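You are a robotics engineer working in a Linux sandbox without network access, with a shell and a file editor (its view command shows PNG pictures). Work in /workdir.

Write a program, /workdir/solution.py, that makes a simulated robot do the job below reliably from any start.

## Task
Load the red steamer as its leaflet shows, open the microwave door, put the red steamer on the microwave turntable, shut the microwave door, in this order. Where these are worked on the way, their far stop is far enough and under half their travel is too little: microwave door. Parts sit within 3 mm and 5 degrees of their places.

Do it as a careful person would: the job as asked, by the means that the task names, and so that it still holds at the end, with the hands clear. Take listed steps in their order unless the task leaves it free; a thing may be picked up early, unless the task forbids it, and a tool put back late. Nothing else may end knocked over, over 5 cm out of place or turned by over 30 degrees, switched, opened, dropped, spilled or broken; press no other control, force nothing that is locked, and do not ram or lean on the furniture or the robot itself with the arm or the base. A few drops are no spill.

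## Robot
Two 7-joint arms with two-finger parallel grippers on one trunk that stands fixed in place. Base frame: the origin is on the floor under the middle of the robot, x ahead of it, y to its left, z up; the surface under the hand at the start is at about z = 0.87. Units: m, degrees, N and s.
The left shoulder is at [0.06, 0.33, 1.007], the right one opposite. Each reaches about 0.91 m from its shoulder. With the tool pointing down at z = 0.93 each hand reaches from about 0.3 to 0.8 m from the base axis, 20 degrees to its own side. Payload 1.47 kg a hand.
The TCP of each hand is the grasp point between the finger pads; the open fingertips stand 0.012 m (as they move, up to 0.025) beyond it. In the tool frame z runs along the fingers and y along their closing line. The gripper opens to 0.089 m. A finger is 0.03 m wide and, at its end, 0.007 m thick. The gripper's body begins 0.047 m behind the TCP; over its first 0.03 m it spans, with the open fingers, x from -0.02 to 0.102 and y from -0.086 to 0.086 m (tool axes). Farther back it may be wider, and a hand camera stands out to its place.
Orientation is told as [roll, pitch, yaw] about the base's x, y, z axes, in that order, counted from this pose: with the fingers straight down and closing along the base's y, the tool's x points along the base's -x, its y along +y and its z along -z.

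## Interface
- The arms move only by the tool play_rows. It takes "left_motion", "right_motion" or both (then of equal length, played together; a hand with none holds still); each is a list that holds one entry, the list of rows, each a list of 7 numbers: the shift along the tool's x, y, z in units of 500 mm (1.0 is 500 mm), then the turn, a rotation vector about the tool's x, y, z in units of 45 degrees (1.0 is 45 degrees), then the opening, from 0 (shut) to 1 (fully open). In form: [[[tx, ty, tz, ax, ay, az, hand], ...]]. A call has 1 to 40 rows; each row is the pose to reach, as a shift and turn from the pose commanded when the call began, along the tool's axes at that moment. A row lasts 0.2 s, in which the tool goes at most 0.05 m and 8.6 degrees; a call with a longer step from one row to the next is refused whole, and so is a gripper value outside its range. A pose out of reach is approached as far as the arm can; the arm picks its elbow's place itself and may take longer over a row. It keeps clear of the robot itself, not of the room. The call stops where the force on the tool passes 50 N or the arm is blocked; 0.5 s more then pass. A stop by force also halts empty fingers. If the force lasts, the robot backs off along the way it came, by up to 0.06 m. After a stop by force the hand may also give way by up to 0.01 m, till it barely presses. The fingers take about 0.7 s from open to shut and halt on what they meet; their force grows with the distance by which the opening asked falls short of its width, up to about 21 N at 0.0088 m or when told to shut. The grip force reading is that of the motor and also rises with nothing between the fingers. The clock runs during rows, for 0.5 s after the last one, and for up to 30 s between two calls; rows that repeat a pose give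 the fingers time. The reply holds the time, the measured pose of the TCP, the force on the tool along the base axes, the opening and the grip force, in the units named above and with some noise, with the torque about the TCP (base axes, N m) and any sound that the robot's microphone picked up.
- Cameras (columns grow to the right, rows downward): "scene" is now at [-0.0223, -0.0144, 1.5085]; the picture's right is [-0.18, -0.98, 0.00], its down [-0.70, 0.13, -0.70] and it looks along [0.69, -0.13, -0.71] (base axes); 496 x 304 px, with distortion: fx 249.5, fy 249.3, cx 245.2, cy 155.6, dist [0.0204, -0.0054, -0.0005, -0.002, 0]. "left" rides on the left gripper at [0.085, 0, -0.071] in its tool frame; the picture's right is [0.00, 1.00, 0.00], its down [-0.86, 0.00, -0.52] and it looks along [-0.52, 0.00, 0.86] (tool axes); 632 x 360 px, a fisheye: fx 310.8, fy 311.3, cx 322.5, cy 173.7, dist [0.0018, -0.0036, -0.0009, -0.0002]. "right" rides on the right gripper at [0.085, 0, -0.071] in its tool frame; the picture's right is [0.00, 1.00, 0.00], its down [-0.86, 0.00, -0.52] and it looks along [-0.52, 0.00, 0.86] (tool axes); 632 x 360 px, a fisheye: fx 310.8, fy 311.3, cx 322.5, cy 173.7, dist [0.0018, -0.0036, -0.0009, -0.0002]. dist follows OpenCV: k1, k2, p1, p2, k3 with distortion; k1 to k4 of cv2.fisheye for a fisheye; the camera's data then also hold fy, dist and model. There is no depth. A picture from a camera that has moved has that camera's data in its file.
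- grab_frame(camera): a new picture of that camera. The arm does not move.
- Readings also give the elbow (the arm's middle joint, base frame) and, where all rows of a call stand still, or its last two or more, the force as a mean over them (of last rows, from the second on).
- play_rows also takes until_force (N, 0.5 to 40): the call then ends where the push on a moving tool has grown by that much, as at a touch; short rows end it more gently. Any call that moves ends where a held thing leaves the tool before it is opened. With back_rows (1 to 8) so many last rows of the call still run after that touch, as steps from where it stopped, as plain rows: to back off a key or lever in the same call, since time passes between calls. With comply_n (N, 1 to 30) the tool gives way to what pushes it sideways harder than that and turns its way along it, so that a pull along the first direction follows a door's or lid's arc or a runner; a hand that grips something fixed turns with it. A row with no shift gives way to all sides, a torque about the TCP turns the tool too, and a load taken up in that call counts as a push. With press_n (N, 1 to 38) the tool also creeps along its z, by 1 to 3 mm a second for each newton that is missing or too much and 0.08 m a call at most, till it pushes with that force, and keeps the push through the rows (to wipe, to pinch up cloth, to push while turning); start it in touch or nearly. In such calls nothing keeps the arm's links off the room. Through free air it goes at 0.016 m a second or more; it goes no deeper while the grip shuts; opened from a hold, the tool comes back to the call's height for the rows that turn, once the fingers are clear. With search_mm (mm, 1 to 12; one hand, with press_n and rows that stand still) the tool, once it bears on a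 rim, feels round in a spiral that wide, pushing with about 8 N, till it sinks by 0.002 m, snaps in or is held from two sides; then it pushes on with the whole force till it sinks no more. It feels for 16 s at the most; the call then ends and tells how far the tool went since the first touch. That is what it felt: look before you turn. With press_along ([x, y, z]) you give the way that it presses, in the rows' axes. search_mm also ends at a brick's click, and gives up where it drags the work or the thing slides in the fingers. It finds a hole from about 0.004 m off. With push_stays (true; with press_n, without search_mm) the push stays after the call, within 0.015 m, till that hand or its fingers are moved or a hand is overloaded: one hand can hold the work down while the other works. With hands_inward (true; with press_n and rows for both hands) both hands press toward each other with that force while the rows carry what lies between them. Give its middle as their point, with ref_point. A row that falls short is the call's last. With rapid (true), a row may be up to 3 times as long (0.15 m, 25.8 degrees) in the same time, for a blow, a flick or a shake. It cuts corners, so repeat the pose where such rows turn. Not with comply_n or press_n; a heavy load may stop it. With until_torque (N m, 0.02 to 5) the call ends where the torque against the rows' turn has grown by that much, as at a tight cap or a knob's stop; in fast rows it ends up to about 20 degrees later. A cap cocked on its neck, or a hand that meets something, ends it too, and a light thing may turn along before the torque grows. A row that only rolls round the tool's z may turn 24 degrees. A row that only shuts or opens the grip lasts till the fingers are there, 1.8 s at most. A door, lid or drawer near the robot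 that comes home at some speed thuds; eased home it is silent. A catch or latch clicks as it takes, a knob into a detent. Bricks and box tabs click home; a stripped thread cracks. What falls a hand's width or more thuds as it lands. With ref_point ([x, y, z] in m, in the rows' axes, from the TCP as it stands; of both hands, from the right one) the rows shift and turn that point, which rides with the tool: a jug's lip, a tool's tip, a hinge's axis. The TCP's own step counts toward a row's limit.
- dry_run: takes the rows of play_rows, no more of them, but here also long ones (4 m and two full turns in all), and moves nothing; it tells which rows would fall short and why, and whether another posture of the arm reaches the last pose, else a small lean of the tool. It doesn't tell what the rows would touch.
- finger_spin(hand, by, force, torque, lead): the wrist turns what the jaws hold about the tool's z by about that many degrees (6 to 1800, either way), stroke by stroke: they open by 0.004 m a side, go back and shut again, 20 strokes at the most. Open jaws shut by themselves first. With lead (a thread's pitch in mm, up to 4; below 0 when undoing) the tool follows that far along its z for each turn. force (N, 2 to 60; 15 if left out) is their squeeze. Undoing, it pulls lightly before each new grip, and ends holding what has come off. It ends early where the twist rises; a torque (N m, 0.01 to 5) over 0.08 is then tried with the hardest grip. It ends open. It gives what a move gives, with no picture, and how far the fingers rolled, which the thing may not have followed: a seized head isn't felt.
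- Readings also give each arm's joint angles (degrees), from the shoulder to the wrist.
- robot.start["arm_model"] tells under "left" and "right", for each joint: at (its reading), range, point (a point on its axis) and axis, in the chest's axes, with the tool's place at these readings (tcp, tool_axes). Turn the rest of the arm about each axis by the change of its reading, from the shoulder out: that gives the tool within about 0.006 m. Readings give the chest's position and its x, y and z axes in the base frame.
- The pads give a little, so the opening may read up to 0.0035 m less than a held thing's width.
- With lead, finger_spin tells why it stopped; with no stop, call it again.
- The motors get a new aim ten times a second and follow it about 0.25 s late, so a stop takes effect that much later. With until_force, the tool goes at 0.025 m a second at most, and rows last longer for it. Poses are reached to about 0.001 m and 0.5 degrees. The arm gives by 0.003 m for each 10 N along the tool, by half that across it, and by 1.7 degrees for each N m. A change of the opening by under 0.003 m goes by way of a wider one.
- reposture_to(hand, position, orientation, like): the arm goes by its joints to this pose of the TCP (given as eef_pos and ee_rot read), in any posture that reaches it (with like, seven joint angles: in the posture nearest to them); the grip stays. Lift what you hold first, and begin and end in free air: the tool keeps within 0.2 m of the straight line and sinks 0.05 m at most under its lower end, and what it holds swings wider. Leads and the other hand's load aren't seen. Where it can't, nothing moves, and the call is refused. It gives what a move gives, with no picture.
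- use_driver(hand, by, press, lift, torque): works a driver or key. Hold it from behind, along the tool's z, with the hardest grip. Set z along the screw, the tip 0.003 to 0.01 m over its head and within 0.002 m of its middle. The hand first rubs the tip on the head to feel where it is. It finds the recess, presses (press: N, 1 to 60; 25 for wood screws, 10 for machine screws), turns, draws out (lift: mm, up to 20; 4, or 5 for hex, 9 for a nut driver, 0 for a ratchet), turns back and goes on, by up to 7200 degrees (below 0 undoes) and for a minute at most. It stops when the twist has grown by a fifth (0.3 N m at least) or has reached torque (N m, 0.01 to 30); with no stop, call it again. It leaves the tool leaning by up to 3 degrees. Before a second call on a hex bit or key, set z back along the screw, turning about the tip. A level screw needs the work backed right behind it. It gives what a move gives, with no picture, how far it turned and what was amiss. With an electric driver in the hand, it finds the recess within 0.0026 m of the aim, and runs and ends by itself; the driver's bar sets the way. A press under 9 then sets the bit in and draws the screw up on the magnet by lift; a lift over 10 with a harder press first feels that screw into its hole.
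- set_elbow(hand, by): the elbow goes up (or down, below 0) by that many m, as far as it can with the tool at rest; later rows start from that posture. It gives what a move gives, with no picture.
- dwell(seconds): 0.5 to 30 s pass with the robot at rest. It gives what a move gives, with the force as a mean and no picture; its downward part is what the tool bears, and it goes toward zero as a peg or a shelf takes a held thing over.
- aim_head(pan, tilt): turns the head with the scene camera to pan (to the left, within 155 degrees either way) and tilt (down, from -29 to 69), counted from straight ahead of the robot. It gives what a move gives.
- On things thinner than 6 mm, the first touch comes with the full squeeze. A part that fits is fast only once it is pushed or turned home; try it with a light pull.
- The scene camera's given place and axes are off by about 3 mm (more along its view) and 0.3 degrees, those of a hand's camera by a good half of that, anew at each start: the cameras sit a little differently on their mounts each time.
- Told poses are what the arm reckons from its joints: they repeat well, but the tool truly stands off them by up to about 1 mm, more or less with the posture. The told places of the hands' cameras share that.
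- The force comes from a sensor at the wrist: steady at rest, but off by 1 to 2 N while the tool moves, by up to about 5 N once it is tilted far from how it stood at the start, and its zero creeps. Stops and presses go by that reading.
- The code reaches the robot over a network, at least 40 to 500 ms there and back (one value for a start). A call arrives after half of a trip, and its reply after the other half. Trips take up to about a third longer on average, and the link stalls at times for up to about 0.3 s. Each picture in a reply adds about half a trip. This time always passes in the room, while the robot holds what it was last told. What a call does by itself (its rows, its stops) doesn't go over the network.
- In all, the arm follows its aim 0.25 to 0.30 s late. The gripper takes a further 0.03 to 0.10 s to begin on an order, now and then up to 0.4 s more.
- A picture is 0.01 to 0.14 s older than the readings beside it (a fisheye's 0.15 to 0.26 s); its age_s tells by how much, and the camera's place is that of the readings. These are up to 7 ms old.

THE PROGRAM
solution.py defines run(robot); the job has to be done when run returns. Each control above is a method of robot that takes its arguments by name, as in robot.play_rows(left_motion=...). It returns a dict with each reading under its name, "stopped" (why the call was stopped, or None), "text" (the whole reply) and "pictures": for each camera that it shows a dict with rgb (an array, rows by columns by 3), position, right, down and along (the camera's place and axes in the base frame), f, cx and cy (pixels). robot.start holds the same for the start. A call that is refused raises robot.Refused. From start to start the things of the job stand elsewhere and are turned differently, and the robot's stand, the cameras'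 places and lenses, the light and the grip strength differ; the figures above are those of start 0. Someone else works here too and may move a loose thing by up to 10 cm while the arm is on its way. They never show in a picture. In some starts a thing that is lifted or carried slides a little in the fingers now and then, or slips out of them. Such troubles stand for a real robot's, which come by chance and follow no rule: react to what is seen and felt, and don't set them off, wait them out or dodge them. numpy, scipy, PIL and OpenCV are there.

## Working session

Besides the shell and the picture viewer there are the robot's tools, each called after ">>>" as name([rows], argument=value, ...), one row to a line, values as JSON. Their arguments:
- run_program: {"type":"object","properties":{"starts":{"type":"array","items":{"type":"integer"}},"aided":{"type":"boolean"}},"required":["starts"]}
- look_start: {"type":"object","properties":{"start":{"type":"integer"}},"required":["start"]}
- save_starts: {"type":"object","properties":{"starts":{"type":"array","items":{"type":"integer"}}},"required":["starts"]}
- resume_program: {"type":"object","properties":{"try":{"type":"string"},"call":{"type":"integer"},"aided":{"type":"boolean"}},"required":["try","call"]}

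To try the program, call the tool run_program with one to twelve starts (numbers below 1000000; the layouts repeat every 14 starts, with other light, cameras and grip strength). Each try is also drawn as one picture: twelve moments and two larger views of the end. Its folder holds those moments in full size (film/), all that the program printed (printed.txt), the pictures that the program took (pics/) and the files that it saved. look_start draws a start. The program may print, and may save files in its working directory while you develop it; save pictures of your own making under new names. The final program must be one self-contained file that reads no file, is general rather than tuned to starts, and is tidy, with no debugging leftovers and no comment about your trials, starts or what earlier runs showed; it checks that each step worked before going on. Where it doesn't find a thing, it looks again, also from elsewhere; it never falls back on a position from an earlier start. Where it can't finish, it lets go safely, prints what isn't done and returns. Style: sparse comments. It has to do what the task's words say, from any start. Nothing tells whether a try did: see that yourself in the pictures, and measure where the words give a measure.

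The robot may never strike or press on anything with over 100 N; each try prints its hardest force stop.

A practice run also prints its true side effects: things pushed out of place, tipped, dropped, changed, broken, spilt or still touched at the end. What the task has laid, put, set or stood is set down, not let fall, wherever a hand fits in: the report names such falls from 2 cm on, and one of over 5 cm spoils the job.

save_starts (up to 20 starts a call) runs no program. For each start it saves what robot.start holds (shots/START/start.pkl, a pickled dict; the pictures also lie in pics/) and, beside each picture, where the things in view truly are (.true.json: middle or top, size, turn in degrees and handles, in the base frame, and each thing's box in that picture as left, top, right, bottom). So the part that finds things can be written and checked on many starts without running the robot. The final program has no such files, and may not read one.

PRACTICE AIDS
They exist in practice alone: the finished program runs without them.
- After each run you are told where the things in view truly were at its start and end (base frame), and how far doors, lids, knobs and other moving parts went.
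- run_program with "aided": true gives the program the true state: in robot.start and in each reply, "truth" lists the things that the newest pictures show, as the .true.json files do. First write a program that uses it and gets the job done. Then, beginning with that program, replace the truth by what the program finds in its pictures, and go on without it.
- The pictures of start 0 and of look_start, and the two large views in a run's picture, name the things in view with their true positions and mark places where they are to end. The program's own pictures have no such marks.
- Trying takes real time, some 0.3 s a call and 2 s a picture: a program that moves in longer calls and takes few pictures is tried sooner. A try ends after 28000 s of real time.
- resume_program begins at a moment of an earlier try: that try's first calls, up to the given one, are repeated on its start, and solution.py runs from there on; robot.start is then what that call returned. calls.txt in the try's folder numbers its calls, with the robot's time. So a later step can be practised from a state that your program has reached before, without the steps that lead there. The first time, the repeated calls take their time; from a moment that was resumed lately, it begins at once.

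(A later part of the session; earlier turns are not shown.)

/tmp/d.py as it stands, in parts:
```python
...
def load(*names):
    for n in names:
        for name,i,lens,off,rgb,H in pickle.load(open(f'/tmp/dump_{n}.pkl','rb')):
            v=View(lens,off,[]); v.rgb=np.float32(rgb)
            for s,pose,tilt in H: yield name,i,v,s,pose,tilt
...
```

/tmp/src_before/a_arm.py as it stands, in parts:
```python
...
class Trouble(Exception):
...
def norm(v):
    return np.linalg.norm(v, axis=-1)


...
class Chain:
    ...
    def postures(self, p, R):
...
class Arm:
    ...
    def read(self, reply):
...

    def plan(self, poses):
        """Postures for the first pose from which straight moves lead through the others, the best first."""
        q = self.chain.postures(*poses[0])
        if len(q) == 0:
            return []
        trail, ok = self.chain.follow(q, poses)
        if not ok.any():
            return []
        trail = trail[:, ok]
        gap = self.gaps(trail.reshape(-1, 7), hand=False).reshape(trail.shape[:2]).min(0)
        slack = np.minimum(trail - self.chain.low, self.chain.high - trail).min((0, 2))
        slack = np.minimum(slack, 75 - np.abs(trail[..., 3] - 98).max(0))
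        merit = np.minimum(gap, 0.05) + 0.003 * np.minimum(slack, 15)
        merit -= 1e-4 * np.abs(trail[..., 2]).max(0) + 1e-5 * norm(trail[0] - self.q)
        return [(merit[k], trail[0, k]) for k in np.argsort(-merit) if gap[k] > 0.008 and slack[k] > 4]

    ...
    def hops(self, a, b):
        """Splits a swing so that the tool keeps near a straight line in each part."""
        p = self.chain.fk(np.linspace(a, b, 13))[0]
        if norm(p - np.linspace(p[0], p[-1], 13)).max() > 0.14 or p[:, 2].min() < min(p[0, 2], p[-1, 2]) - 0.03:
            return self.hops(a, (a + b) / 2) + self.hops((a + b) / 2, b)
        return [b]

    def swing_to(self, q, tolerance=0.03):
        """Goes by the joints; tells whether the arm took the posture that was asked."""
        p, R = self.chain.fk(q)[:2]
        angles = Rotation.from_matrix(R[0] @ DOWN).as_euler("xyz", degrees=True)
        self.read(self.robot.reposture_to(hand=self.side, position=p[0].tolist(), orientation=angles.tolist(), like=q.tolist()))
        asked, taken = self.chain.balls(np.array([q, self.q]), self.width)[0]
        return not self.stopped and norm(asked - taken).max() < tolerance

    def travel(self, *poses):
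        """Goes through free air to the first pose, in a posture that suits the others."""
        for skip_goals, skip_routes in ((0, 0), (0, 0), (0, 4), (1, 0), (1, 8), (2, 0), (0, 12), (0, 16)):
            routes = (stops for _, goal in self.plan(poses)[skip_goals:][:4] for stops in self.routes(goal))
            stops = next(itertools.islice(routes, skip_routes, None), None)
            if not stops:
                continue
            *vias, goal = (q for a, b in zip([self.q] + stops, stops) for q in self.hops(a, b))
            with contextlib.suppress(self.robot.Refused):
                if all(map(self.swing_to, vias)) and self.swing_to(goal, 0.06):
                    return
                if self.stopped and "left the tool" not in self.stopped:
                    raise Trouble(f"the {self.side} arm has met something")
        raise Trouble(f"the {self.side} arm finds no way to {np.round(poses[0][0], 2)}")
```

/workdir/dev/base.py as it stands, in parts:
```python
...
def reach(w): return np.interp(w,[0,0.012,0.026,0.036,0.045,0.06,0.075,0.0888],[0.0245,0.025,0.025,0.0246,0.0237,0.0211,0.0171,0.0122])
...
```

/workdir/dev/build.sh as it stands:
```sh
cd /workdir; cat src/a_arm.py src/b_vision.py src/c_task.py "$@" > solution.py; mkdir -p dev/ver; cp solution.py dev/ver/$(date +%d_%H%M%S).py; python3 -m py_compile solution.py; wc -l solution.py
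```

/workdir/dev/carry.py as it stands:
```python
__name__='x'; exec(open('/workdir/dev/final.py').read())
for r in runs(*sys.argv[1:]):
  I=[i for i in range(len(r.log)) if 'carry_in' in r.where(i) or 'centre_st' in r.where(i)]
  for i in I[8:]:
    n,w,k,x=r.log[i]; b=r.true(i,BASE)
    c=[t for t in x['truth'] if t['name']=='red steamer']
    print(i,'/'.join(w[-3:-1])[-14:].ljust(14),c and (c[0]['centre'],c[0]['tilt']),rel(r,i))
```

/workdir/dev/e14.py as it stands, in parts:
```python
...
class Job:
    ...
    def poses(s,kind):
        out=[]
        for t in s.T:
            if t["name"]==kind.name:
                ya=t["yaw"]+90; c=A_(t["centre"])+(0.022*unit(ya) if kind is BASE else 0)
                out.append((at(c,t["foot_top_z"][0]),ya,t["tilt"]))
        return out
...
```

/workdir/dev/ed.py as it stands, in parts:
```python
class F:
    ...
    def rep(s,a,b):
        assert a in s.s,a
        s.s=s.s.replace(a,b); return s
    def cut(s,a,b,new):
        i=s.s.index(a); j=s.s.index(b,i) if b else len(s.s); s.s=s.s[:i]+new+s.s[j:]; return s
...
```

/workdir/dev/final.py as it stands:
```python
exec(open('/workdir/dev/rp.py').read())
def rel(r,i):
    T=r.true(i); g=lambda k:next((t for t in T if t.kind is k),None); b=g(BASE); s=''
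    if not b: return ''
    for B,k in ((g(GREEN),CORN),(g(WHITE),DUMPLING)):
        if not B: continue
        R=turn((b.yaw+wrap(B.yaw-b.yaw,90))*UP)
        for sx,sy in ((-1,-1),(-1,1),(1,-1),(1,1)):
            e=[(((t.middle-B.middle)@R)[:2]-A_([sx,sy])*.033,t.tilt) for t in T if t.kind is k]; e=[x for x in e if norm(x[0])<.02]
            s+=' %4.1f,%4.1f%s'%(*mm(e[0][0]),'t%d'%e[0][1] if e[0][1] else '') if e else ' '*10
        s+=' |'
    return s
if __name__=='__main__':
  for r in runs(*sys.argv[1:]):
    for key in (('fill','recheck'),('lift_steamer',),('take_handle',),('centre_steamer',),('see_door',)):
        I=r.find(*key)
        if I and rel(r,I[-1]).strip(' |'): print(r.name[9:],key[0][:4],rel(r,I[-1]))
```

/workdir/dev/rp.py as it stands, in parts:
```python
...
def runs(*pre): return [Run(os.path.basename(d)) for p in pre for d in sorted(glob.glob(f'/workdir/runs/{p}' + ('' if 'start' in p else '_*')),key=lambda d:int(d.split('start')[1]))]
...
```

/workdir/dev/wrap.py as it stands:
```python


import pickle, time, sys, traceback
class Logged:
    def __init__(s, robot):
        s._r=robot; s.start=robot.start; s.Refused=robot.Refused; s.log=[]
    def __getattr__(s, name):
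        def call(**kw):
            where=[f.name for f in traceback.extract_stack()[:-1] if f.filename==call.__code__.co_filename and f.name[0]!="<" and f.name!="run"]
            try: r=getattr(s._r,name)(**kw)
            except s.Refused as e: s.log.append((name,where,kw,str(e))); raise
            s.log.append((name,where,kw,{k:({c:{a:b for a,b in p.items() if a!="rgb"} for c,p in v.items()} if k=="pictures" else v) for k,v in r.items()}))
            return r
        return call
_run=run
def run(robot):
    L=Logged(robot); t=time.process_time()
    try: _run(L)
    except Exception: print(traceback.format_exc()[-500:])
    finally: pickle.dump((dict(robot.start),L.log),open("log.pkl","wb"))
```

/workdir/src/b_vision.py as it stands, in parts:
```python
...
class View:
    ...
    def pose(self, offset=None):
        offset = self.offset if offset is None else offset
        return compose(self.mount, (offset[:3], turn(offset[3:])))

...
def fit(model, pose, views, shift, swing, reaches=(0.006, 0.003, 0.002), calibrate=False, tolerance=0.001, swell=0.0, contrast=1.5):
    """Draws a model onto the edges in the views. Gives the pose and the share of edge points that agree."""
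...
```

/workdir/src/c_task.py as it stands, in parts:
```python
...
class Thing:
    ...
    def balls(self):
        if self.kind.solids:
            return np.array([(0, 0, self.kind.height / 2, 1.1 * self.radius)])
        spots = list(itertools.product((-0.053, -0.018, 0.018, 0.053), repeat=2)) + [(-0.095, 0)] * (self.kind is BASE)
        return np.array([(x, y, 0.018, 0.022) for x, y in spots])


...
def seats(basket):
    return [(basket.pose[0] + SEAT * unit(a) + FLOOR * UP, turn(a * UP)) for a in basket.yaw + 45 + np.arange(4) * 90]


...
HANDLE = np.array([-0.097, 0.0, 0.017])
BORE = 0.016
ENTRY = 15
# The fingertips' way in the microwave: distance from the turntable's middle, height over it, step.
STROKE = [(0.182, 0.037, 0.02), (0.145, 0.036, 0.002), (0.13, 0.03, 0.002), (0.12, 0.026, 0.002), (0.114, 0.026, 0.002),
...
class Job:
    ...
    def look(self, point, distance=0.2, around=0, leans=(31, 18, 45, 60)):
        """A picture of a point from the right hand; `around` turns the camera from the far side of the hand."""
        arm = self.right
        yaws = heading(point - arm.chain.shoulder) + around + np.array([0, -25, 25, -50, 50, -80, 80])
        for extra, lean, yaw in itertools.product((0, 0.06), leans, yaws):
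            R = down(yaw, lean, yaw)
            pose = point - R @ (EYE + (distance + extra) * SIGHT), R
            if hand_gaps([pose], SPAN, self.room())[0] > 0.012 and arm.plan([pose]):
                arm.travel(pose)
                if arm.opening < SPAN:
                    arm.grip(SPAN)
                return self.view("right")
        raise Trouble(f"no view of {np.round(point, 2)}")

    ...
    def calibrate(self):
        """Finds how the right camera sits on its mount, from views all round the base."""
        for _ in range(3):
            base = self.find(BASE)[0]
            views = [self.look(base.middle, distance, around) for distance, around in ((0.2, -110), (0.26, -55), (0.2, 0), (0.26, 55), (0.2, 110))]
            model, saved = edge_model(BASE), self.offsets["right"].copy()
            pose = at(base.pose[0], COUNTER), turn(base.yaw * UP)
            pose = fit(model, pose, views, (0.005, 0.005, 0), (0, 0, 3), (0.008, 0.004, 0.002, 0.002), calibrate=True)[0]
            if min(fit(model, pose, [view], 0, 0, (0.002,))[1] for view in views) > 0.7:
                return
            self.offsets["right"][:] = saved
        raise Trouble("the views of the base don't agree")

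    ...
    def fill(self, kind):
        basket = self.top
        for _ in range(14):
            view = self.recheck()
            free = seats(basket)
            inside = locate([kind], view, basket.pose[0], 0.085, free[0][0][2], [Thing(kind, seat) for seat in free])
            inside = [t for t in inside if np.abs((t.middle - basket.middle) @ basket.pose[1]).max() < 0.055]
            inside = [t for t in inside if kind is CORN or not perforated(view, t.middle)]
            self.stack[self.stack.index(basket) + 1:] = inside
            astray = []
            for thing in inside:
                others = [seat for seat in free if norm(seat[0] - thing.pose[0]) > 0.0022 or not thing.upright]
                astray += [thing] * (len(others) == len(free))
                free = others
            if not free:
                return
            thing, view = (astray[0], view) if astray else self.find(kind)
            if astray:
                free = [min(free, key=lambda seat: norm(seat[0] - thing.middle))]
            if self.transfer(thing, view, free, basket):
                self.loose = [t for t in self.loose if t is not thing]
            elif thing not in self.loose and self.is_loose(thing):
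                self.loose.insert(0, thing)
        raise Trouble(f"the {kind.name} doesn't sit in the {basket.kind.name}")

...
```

```bash
cd /workdir && export OMP_NUM_THREADS=1 && python3 dev/carry.py 039_start142 | cut -c1-150; python3 dev/carry.py 039_start151 | cut -c1-150
```

```text
469 e_handle/touch ([0.295, -0.292, 0.885], 0)   0.4,-0.4            0.4,-0.6  0.6,-0.6 |            1.6, 0.6  0.4, 0.4  0.6, 0.4 |
470 ke_handle/grip ([0.295, -0.292, 0.885], 0)   0.4,-0.4            0.4,-0.6  0.6,-0.6 |            1.6, 0.6  0.4, 0.4  0.6, 0.4 |
471 ke_handle/grip ([0.295, -0.292, 0.885], 0)   0.4,-0.4            0.4,-1.6  0.6,-0.6 |            1.6, 0.6  0.4, 0.4  0.6, 0.4 |
472 carry_in/move  ([0.295, -0.293, 0.903], 1)  -0.0, 0.0t1           -0.0, 0.0t1 -1.0, 0.0t1 |            1.0, 0.0t1  1.0, 0.0t1  1.0, 1.0t1 |
473 carry_in/move  ([0.294, -0.292, 0.99], 1)  -0.0, 0.0t1           -0.0,-1.0t1 -1.0, 0.0t1 |            1.0, 0.0  1.0, 0.0 -0.0, 1.0 |
474 carry_in/move  ([0.514, 0.087, 0.99], 0)   1.0,-0.2            1.0,-0.2 -0.0, 0.0 |            1.0,-0.3  1.2, 0.8  0.2, 1.0 |
475 carry_in/move  ([0.63, 0.117, 0.993], 0)   0.8,-1.2            0.7,-1.2 -0.3,-1.0 |            1.0,-0.3t1  1.2, 0.8t1  0.2, 1.0t1 |
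476 carry_in/move  ([0.712, 0.136, 0.981], 7)   1.0,-0.2t7            0.7,-1.2t7 -0.0, 0.0t7 |            1.0,-0.3t7  1.0,-0.2t7  1.2, 0.7t7 |
477 e_handle/touch ([0.713, 0.136, 0.974], 7)   2.0,-0.5t7            0.7,-1.2t7 -0.0, 0.0t7 |            1.0,-0.3t6  1.0,-0.2t6  0.9,-0.2t6 |
478 e_handle/touch ([0.713, 0.136, 0.974], 7)   2.0,-0.5t7            0.7,-1.2t7 -0.0, 0.0t7 |            1.0,-0.3t6  1.0,-0.2t6  0.9,-0.2t6 |
479 ve_handle/grip ([0.713, 0.136, 0.974], 7)   1.0,-0.2t7            0.0, 0.0t7 -1.0, 0.2t7 |            1.9,-0.5t7  1.0,-0.2t7  1.2, 0.7t7 |
480 ve_handle/grip ([0.713, 0.136, 0.974], 7)   1.0,-0.2t7            0.0, 0.0t7 -1.0, 0.2t7 |            1.9,-0.5t7  1.0,-0.2t7  1.2, 0.7t7 |
481 ve_handle/move ([0.713, 0.136, 0.974], 7)   1.0,-0.2t7            0.0, 0.0t7 -1.0, 0.2t7 |            1.9,-0.5t7  1.0,-0.2t7  1.2, 0.7t7 |
482 e_steamer/grip ([0.713, 0.136, 0.974], 7)   1.0,-0.2t7            0.0, 0.0t7 -1.0, 0.2t7 |            1.9,-0.5t7  1.0,-0.2t7  1.2, 0.7t7 |
483 e_steamer/grip ([0.713, 0.136, 0.974], 7)   1.0,-0.2t7            0.0, 0.0t7 -1.0, 0.2t7 |            1.9,-0.5t7  1.0,-0.2t7  1.2, 0.7t7 |
484 e_steamer/move ([0.713, 0.136, 0.974], 7)   1.0,-0.2t7            0.0, 0.0t7 -1.0, 0.2t7 |            1.9,-0.5t7  1.0,-0.2t7  1.2, 0.7t7 |
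485 e_steamer/move ([0.738, 0.142, 0.972], 5)   1.4, 0.1t5            0.4,-0.8t5 -0.4,-0.3t5 |            1.3,-0.7t5  0.4,-0.8t5  0.5,-0.6t5 |
486 e_steamer/move ([0.752, 0.149, 0.966], 2)   1.0,-0.2t2            0.7,-1.2t2 -0.3,-1.0t2 |            2.2, 0.5t2  1.0,-0.2t2  0.9,-0.2t2 |
487 e_steamer/move ([0.768, 0.154, 0.963], 0)   2.8,-0.1            1.3,-0.6  0.4, 0.4 |            1.6,-0.1  1.6, 0.4  1.3, 0.1 |
488 e_steamer/move ([0.768, 0.154, 0.963], 0)   2.8,-0.1            1.3,-0.6  0.4, 0.4 |            1.6,-0.1  1.6, 0.4  1.3, 0.1 |
489 e_steamer/move ([0.768, 0.154, 0.963], 0)   2.8,-0.1            1.3,-0.6  0.4, 0.4 |            1.6,-0.1  1.6, 0.4  1.3, 0.1 |
490 e_steamer/move ([0.768, 0.154, 0.963], 0)   2.8,-0.1            1.3,-0.6  0.4, 0.4 |            1.6,-0.1  1.6, 0.4  1.3, 0.1 |
491 e_steamer/move ([0.768, 0.154, 0.963], 0)   2.8,-0.1            1.3,-0.6  0.4, 0.4 |            1.6,-0.1  1.6, 0.4  1.3, 0.1 |
492 centre_steamer ([0.768, 0.154, 0.963], 0)   2.8,-0.1            1.3,-0.6  0.4, 0.4 |            1.6,-0.1  1.6, 0.4  1.3, 0.1 |
487 e_handle/touch ([0.296, -0.29, 0.885], 0)   1.0, 1.0           -0.0, 0.0 -1.0,-1.0 | -1.0,-1.0 -1.0,-1.0 -1.0,-1.0 -0.0, 0.0 |
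488 ke_handle/grip ([0.296, -0.29, 0.885], 0)   1.0, 1.0           -0.0, 0.0 -1.0,-1.0 | -1.0,-1.0 -1.0,-1.0 -1.0,-1.0 -0.0, 0.0 |
489 ke_handle/grip ([0.296, -0.29, 0.885], 0)   1.0, 1.0           -0.0, 0.0 -1.0,-1.0 | -1.0,-1.0 -1.0,-1.0 -1.0,-1.0 -0.0, 0.0 |
490 carry_in/move  ([0.295, -0.289, 0.902], 1)   0.0, 1.0t1           -0.0,-1.0t1 -1.0,-1.0t1 |  0.0, 0.0t1  0.0,-1.0t1 -0.0,-1.0t1  1.0,-1.0t1 |
491 carry_in/move  ([0.295, -0.289, 0.99], 1)   0.0, 0.0t1           -0.0,-1.0t1 -1.0,-1.0t1 | -1.0, 0.0t1 -1.0, 0.0t1 -1.0, 0.0t1 -0.0, 0.0t1 |
492 carry_in/move  ([0.515, 0.089, 0.989], 1)   1.0,-0.2t1            0.7,-1.2t1 -0.3,-1.0t1 | -0.2,-1.0t1 -0.2,-1.0t1 -0.2,-0.9t1 -0.0, 0.0t1 |
493 carry_in/move  ([0.633, 0.117, 0.993], 1)  -0.1, 0.6            0.4,-0.4 -1.8,-0.2 |  0.6,-0.6 -0.8,-1.6  0.4,-0.4  0.4, 0.4 |
494 carry_in/move  ([0.715, 0.136, 0.98], 8)   1.0,-0.2t8           -0.2,-0.9t8 -0.3,-1.0t8 |  0.0,-0.0t8 -0.0,-0.0t8  0.0, 0.0t8 -0.0, 0.0t8 |
495 e_handle/touch ([0.715, 0.137, 0.973], 7)   0.3, 1.0t7           -0.2,-0.9t7 -1.2,-0.7t7 | -0.9, 0.2t7 -0.2,-1.0t7 -1.2,-0.7t7 -0.0, 0.0t7 |
496 e_handle/touch ([0.715, 0.137, 0.973], 7)   0.3, 1.0t7           -0.2,-0.9t7 -1.2,-0.7t7 | -0.9, 0.2t7 -0.2,-1.0t7 -1.2,-0.7t7 -0.0, 0.0t7 |
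497 ve_handle/grip ([0.715, 0.137, 0.973], 7)   0.3, 1.0t7            0.0, 0.0t7 -1.2,-0.7t7 |  0.0,-0.0t7 -0.0,-0.0t7 -0.2,-0.9t7 -0.0, 0.0t7 |
498 ve_handle/grip ([0.715, 0.137, 0.973], 7)   0.3, 1.0t7            0.0, 0.0t7 -1.2,-0.7t7 |  0.0,-0.0t7 -0.0,-0.0t7 -0.2,-0.9t7 -0.0, 0.0t7 |
499 ve_handle/move ([0.715, 0.137, 0.973], 7)   0.3, 1.0t7            0.0, 0.0t7 -1.2,-0.7t7 |  0.0,-0.0t7 -0.0,-0.0t7 -0.2,-0.9t7 -0.0, 0.0t7 |
500 e_steamer/grip ([0.715, 0.137, 0.973], 7)   0.3, 1.0t7            0.0, 0.0t7 -1.2,-0.7t7 |  0.0,-0.0t7 -0.0,-0.0t7 -0.2,-0.9t7 -0.0, 0.0t7 |
501 e_steamer/grip ([0.715, 0.137, 0.973], 7)   0.3, 1.0t7            0.0, 0.0t7 -1.2,-0.7t7 |  0.0,-0.0t7 -0.0,-0.0t7 -0.2,-0.9t7 -0.0, 0.0t7 |
502 e_steamer/move ([0.715, 0.137, 0.973], 7)   0.3, 1.0t7            0.0, 0.0t7 -1.2,-0.7t7 |  0.0,-0.0t7 -0.0,-0.0t7 -0.2,-0.9t7 -0.0, 0.0t7 |
503 e_steamer/move ([0.749, 0.147, 0.966], 2)   0.5, 1.9t2           -0.2,-0.9t2 -0.3,-1.0t2 |  0.5, 1.9t2  0.2, 0.9t2  0.0, 0.0t2 -0.0, 0.0t2 |
504 e_steamer/move ([0.753, 0.149, 0.966], 2)   0.8, 0.4t2            0.4,-0.4t2 -0.8,-0.4t2 |  0.1, 1.6t2 -0.6,-0.6t2  0.4,-0.4t2 -0.6, 0.6t2 |
505 e_steamer/move ([0.768, 0.153, 0.963], 0)  -0.1, 0.6            0.4,-0.4 -1.8,-0.2 |  0.3, 2.6 -0.4, 0.4  0.6, 0.6  0.4, 0.4 |
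506 e_steamer/move ([0.769, 0.154, 0.963], 0)   0.1, 1.6            0.4,-0.4 -0.8,-0.4 |  1.1, 1.4  0.6, 0.1  0.4,-0.4  1.1,-0.8 |
507 e_steamer/move ([0.769, 0.154, 0.963], 0)   0.1, 1.6            0.4,-0.4 -0.8,-0.4 |  1.1, 1.4  0.6, 0.1  0.4,-0.4  1.1,-0.8 |
508 e_steamer/move ([0.769, 0.154, 0.963], 0)   0.1, 1.6            0.4,-0.4 -0.8,-0.4 |  1.1, 1.4  0.6, 0.1  0.4,-0.4  1.1,-0.8 |
509 e_steamer/move ([0.769, 0.154, 0.963], 0)   0.1, 1.6            0.4,-0.4 -0.8,-0.4 |  1.1, 1.4  0.6, 0.1  0.4,-0.4  1.1,-0.8 |
510 centre_steamer ([0.769, 0.154, 0.963], 0)   0.1, 1.6            0.4,-0.4 -0.8,-0.4 |  1.1, 1.4  0.6, 0.1  0.4,-0.4  1.1,-0.8 |
```

```bash
cd /workdir && export OMP_NUM_THREADS=1 && cat dev/ed.py && cat > dev/mism.py <<'E'
exec(open('/workdir/dev/rp.py').read())
for r in runs(*sys.argv[1:]):
    out=[]
    for i,(n,w,k,x) in enumerate(r.log):
        if n!='reposture_to': continue
        if isinstance(x,str): out.append(f"{i}:{w[-3]}:REF"); continue
        a=getattr(r.job,k['hand']); q=np.array(x[k['hand']+'_joint angles'])
        u,v=a.chain.balls(np.array([k['like'],q]),0.05)[0]; d=norm(u-v).max()
        if d>0.045: out.append(f"{i}:{w[-3]}:{d:.2f}")
    if out: print(r.name,*out)
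E
python3 dev/mism.py 034 039; python3 - <<'E'
import pickle,numpy as np
s,L=pickle.load(open('runs/039_start140/log.pkl','rb'))
for i in range(28,34): print(np.round(L[i][2]['like']))
print(s['arm_model']['right']['range'])
E
```

```text
class F:
    def __init__(s,f): s.f='/workdir/'+f; s.s=open(s.f).read()
    def rep(s,a,b):
        assert a in s.s,a
        s.s=s.s.replace(a,b); return s
    def cut(s,a,b,new):
        i=s.s.index(a); j=s.s.index(b,i) if b else len(s.s); s.s=s.s[:i]+new+s.s[j:]; return s
    def __enter__(s): return s
    def __exit__(s,t,*a):
        if t is None: open(s.f,'w').write(s.s)
A,B,C='src/a_arm.py','src/b_vision.py','src/c_task.py'
039_start140 28:look:0.09 29:look:0.09 31:look:0.09 32:look:0.08 33:look:0.05 64:look:0.09 65:look:0.09 67:look:0.09 68:look:0.08 69:look:0.05
[ 35. -96. -40. 153. -30.  89. -27.]
[ 35. -96. -40. 153. -30.  89. -27.]
[ 26. -88. -39. 154. -22.  84. -37.]
[ 35. -96. -40. 153. -30.  89. -27.]
[ 33. -93. -38. 152. -27.  88. -30.]
[ 25. -80. -32. 144. -14.  86. -39.]
[[-175.0, 175.0], [-116.0, 118.0], [-175.0, 175.0], [-3.0, 181.0], [-175.0, 175.0], [-95.0, 178.0], [-175.0, 175.0]]
```

```bash
cd /workdir && export OMP_NUM_THREADS=1 && python3 - <<'E'
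exec(open('dev/ed.py').read())
with F(A) as f:
    f.cut('    def travel(self, *poses):',None,'''    def reach(self, *poses):
        """Goes through free air to the first pose, in a posture that suits the others; tells whether it got there."""
        for retry, (skip_goals, skip_routes) in enumerate(((0, 0), (0, 0), (0, 4), (1, 0), (1, 8), (2, 0), (0, 12), (0, 16))):
            routes = (stops for _, goal in self.plan(poses)[skip_goals:][:4] for stops in self.routes(goal))
            stops = next(itertools.islice(routes, skip_routes, None), None)
            if not stops:
                continue
            *vias, goal = (q for a, b in zip([self.q] + stops, stops) for q in self.hops(a, b))
            with contextlib.suppress(self.robot.Refused):
                if all(map(self.swing_to, vias)):
                    if self.swing_to(goal, 0.06) or (retry and not self.stopped and self.plan(poses, self.q[None])):
                        return True
                if self.stopped and "left the tool" not in self.stopped:
                    raise Trouble(f"the {self.side} arm has met something")
        return False

    def travel(self, *poses):
        if not self.reach(*poses):
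            raise Trouble(f"the {self.side} arm finds no way to {np.round(poses[0][0], 2)}")
''')
    f.rep('''    def plan(self, poses):
        """Postures for the first pose from which straight moves lead through the others, the best first."""
        q = self.chain.postures(*poses[0])
''','''    def plan(self, poses, q=None):
        """Postures for the first pose from which straight moves lead through the others, the best first."""
        q = self.chain.postures(*poses[0]) if q is None else q
''')
with F(C) as f:
    f.rep('''> 0.012 and arm.plan([pose]):
                arm.travel(pose)
''','''> 0.012 and arm.plan([pose]) and arm.reach(pose):
''')
    f.rep("(0.008, 0.004, 0.002, 0.002), calibrate=True)[0]","(0.008, 0.004, 0.004), calibrate=True)[0]")
    f.rep("fit(model, pose, [view], 0, 0, (0.002,))[1] for view in views","fit(model, pose, [view], 0, 0, (0.003,), tolerance=0.002)[1] for view in views")
    f.rep('''            free = seats(basket)
''','''            free = [(p - CREEP * self.stack[0].pose[1][:, 0], R) for p, R in seats(basket)]
''')
    f.rep('''BORE = 0.016
''','''BORE = 0.016
CREEP = 0.0006  # allowance for food sliding away from the handle while the steamer is tilted
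''')
E
cat dev/sim.py | head -70
```

```text
"""kinematic dry test of the task layer with perception replaced by the truth"""
import sys,json,glob,time,traceback
for f in ('src/a_arm.py','src/b_vision.py','src/c_task.py','dev/fake.py'): exec(compile(open('/workdir/'+f).read(),f,'exec'))
np.set_printoptions(suppress=True,linewidth=170,precision=3)
NAMES={'red steamer':BASE,'green steamer basket':GREEN,'white steamer basket':WHITE,'red steamer lid':LID,'corn piece':CORN,'dumpling':DUMPLING,'white vent plug':PLUG}
def layout(n):
    T={}
    for f in glob.glob(f'/workdir/shots/{n}/pics/*.true.json'):
        for t in json.load(open(f))['things']: T[(t['name'],tuple(t.get('centre',t.get('top'))))]=t
    o=at(np.array([t for t in T.values() if t['name']=='microwave door'][0]['pivot'])-[.634,.351,0],0); W=[]
    for t in T.values():
        if t['name'] in NAMES:
            k=NAMES[t['name']]; ya=t['yaw']+90; c=np.array(t['centre'])+(0.022*unit(ya) if k is BASE else 0)
            if t['tilt']>45: R=turn(180*UP)@turn(90*unit(90)); W.append(Thing(k,(c-R[:,2]*k.height/2,R)))
            else: W.append(Thing(k,(at(c,t['foot_top_z'][0]),turn(ya*UP))))
    return o,W
def setup(n):
    o,W=layout(n); r=Fake(n); r.aim_head=lambda **k:None; j=Job(r)
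    R=turn(OVEN_YAW*UP); j.oven=(o+[.634,.351,0]-R@HINGE,R); j.site=(o+[.2997,-.313,.87],turn(-90*UP)); j.loose=W; j.view=lambda *a:None; r.job=j; r.least=(1,)
    return j
OVEN_YAW=-.95
def move(j,t,places):
    t0=time.time(); c=j.choose(t,places); tag='direct'
    for k,sp in enumerate(j.spare_places(t)):
        if not c: c=j.choose(t,sp); tag='spare%d'%k
    if not c: raise Trouble('no choice '+t.kind.name)
    g,r=c; A=j.right; B=j.room([t])[2:]
    gg,gr=hand_gaps([g],t.kind.width+.014,B)[0],hand_gaps([r],t.kind.width+.006,B)[0]
    lean=np.degrees(np.arccos(min(1,-g[1][2,2])))
    if tag!='direct' or lean>1 or gg<.007 or gr<.003: print('  ',t.kind.name,tag,t.middle,'lean',round(lean),'gaps',round(gg,4),round(gr,4),'yaw',round(heading(g[1][:,1])+90),round(heading(r[1][:,1])+90),'cpu',round(time.time()-t0,1))
    j.look(t.middle+t.kind.height/2*UP,.17 if t.kind.solids else .21); A.grip(t.kind.width+.014); A.travel(backed(g,.06),g,raised(g,.075)); A.opening=t.kind.width; A.move(*g); hold=compose(inverse(t.pose),g); j.held=t; A.load=moved(t.balls(),*inverse(hold)); A.move(*raised(g,.07))
    ab=raised(r,.075); A.travel(*[(ab[0]+d*(not t.kind.solids and t.kind is not BASE),ab[1]) for d in (.1*j.site[1][:,0],-.06*at(ab[1][:,0],0))],ab,r,backed(r,.06)); A.move(*r); t.pose=compose(r,inverse(hold)); j.held=None; A.load=EMPTY; A.move(*backed(r,.06)); j.look(t.middle+.02*UP)
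    return tag=='direct'
def load_all(j):
    j.park(j.left)
    for x,y in SURVEY: j.look(j.point(x,y,COUNTER),.31)
    b=[t for t in j.loose if t.kind is BASE][0]
    for d,a in ((0.2, -110), (0.26, -55), (0.2, 0), (0.26, 55), (0.2, 110)): j.look(b.middle,d,a)
    for y, z, around in ((0.22, 1.03, -25), (0.01, 1.08, -45), (0.01, 0.99, -10)): j.look(j.point(0,y,z),.24,around,(85,70))
    site=j.site
    def on(kind,places):
        t=[t for t in j.loose if t.kind is kind][0]
        for k in range(3):
            if move(j,t,places): j.loose.remove(t); j.stack.append(t); return t
        raise Trouble('loop')
    top=on(BASE,[site])
    for t in list(j.loose):
        if t.kind.solids and np.abs(t.middle-site[0]).max()<HALF+t.radius+.055: move(j,t,[])
    for kind,food in ((GREEN,CORN),(WHITE,DUMPLING)):
        top=on(kind,[nest(top)]); free=seats(top)
        while free: t=on(food,free); free=[s for s in free if norm(s[0]-t.pose[0])>.002]
    top=on(LID,[nest(top)]); on(PLUG,[raised(top.pose,.016)])
if __name__=='__main__':
  for n in map(int,sys.argv[1:]):
    t=time.time(); j=setup(n); print('layout',n)
    try:
        load_all(j); seq=iter([18,90,0]); j.see_door=lambda *a:(a and print('  hook',a),next(seq))[1]; fit=lambda m,p,*a,**k:(p,1); j.open_door(); print('  door',j.door); j.recheck=lambda:j.look(j.stack[-1].middle)
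        g=j.right.grip; j.right.grip=lambda w:g(w or .02); fit=lambda m,p,*a,**k:(p,1); j.carry_in(); j.centre_steamer(); j.shut_door(); print('  door',j.door)
    except Trouble as e: print('TROUBLE',e, [f.name for f in traceback.extract_tb(e.__traceback__)])
    print('  cpu',round(time.time()-t),'cupboard',j.robot.least)
```

```bash
cd /workdir && sh dev/build.sh dev/wrap.py
```

```text
1510 solution.py
```

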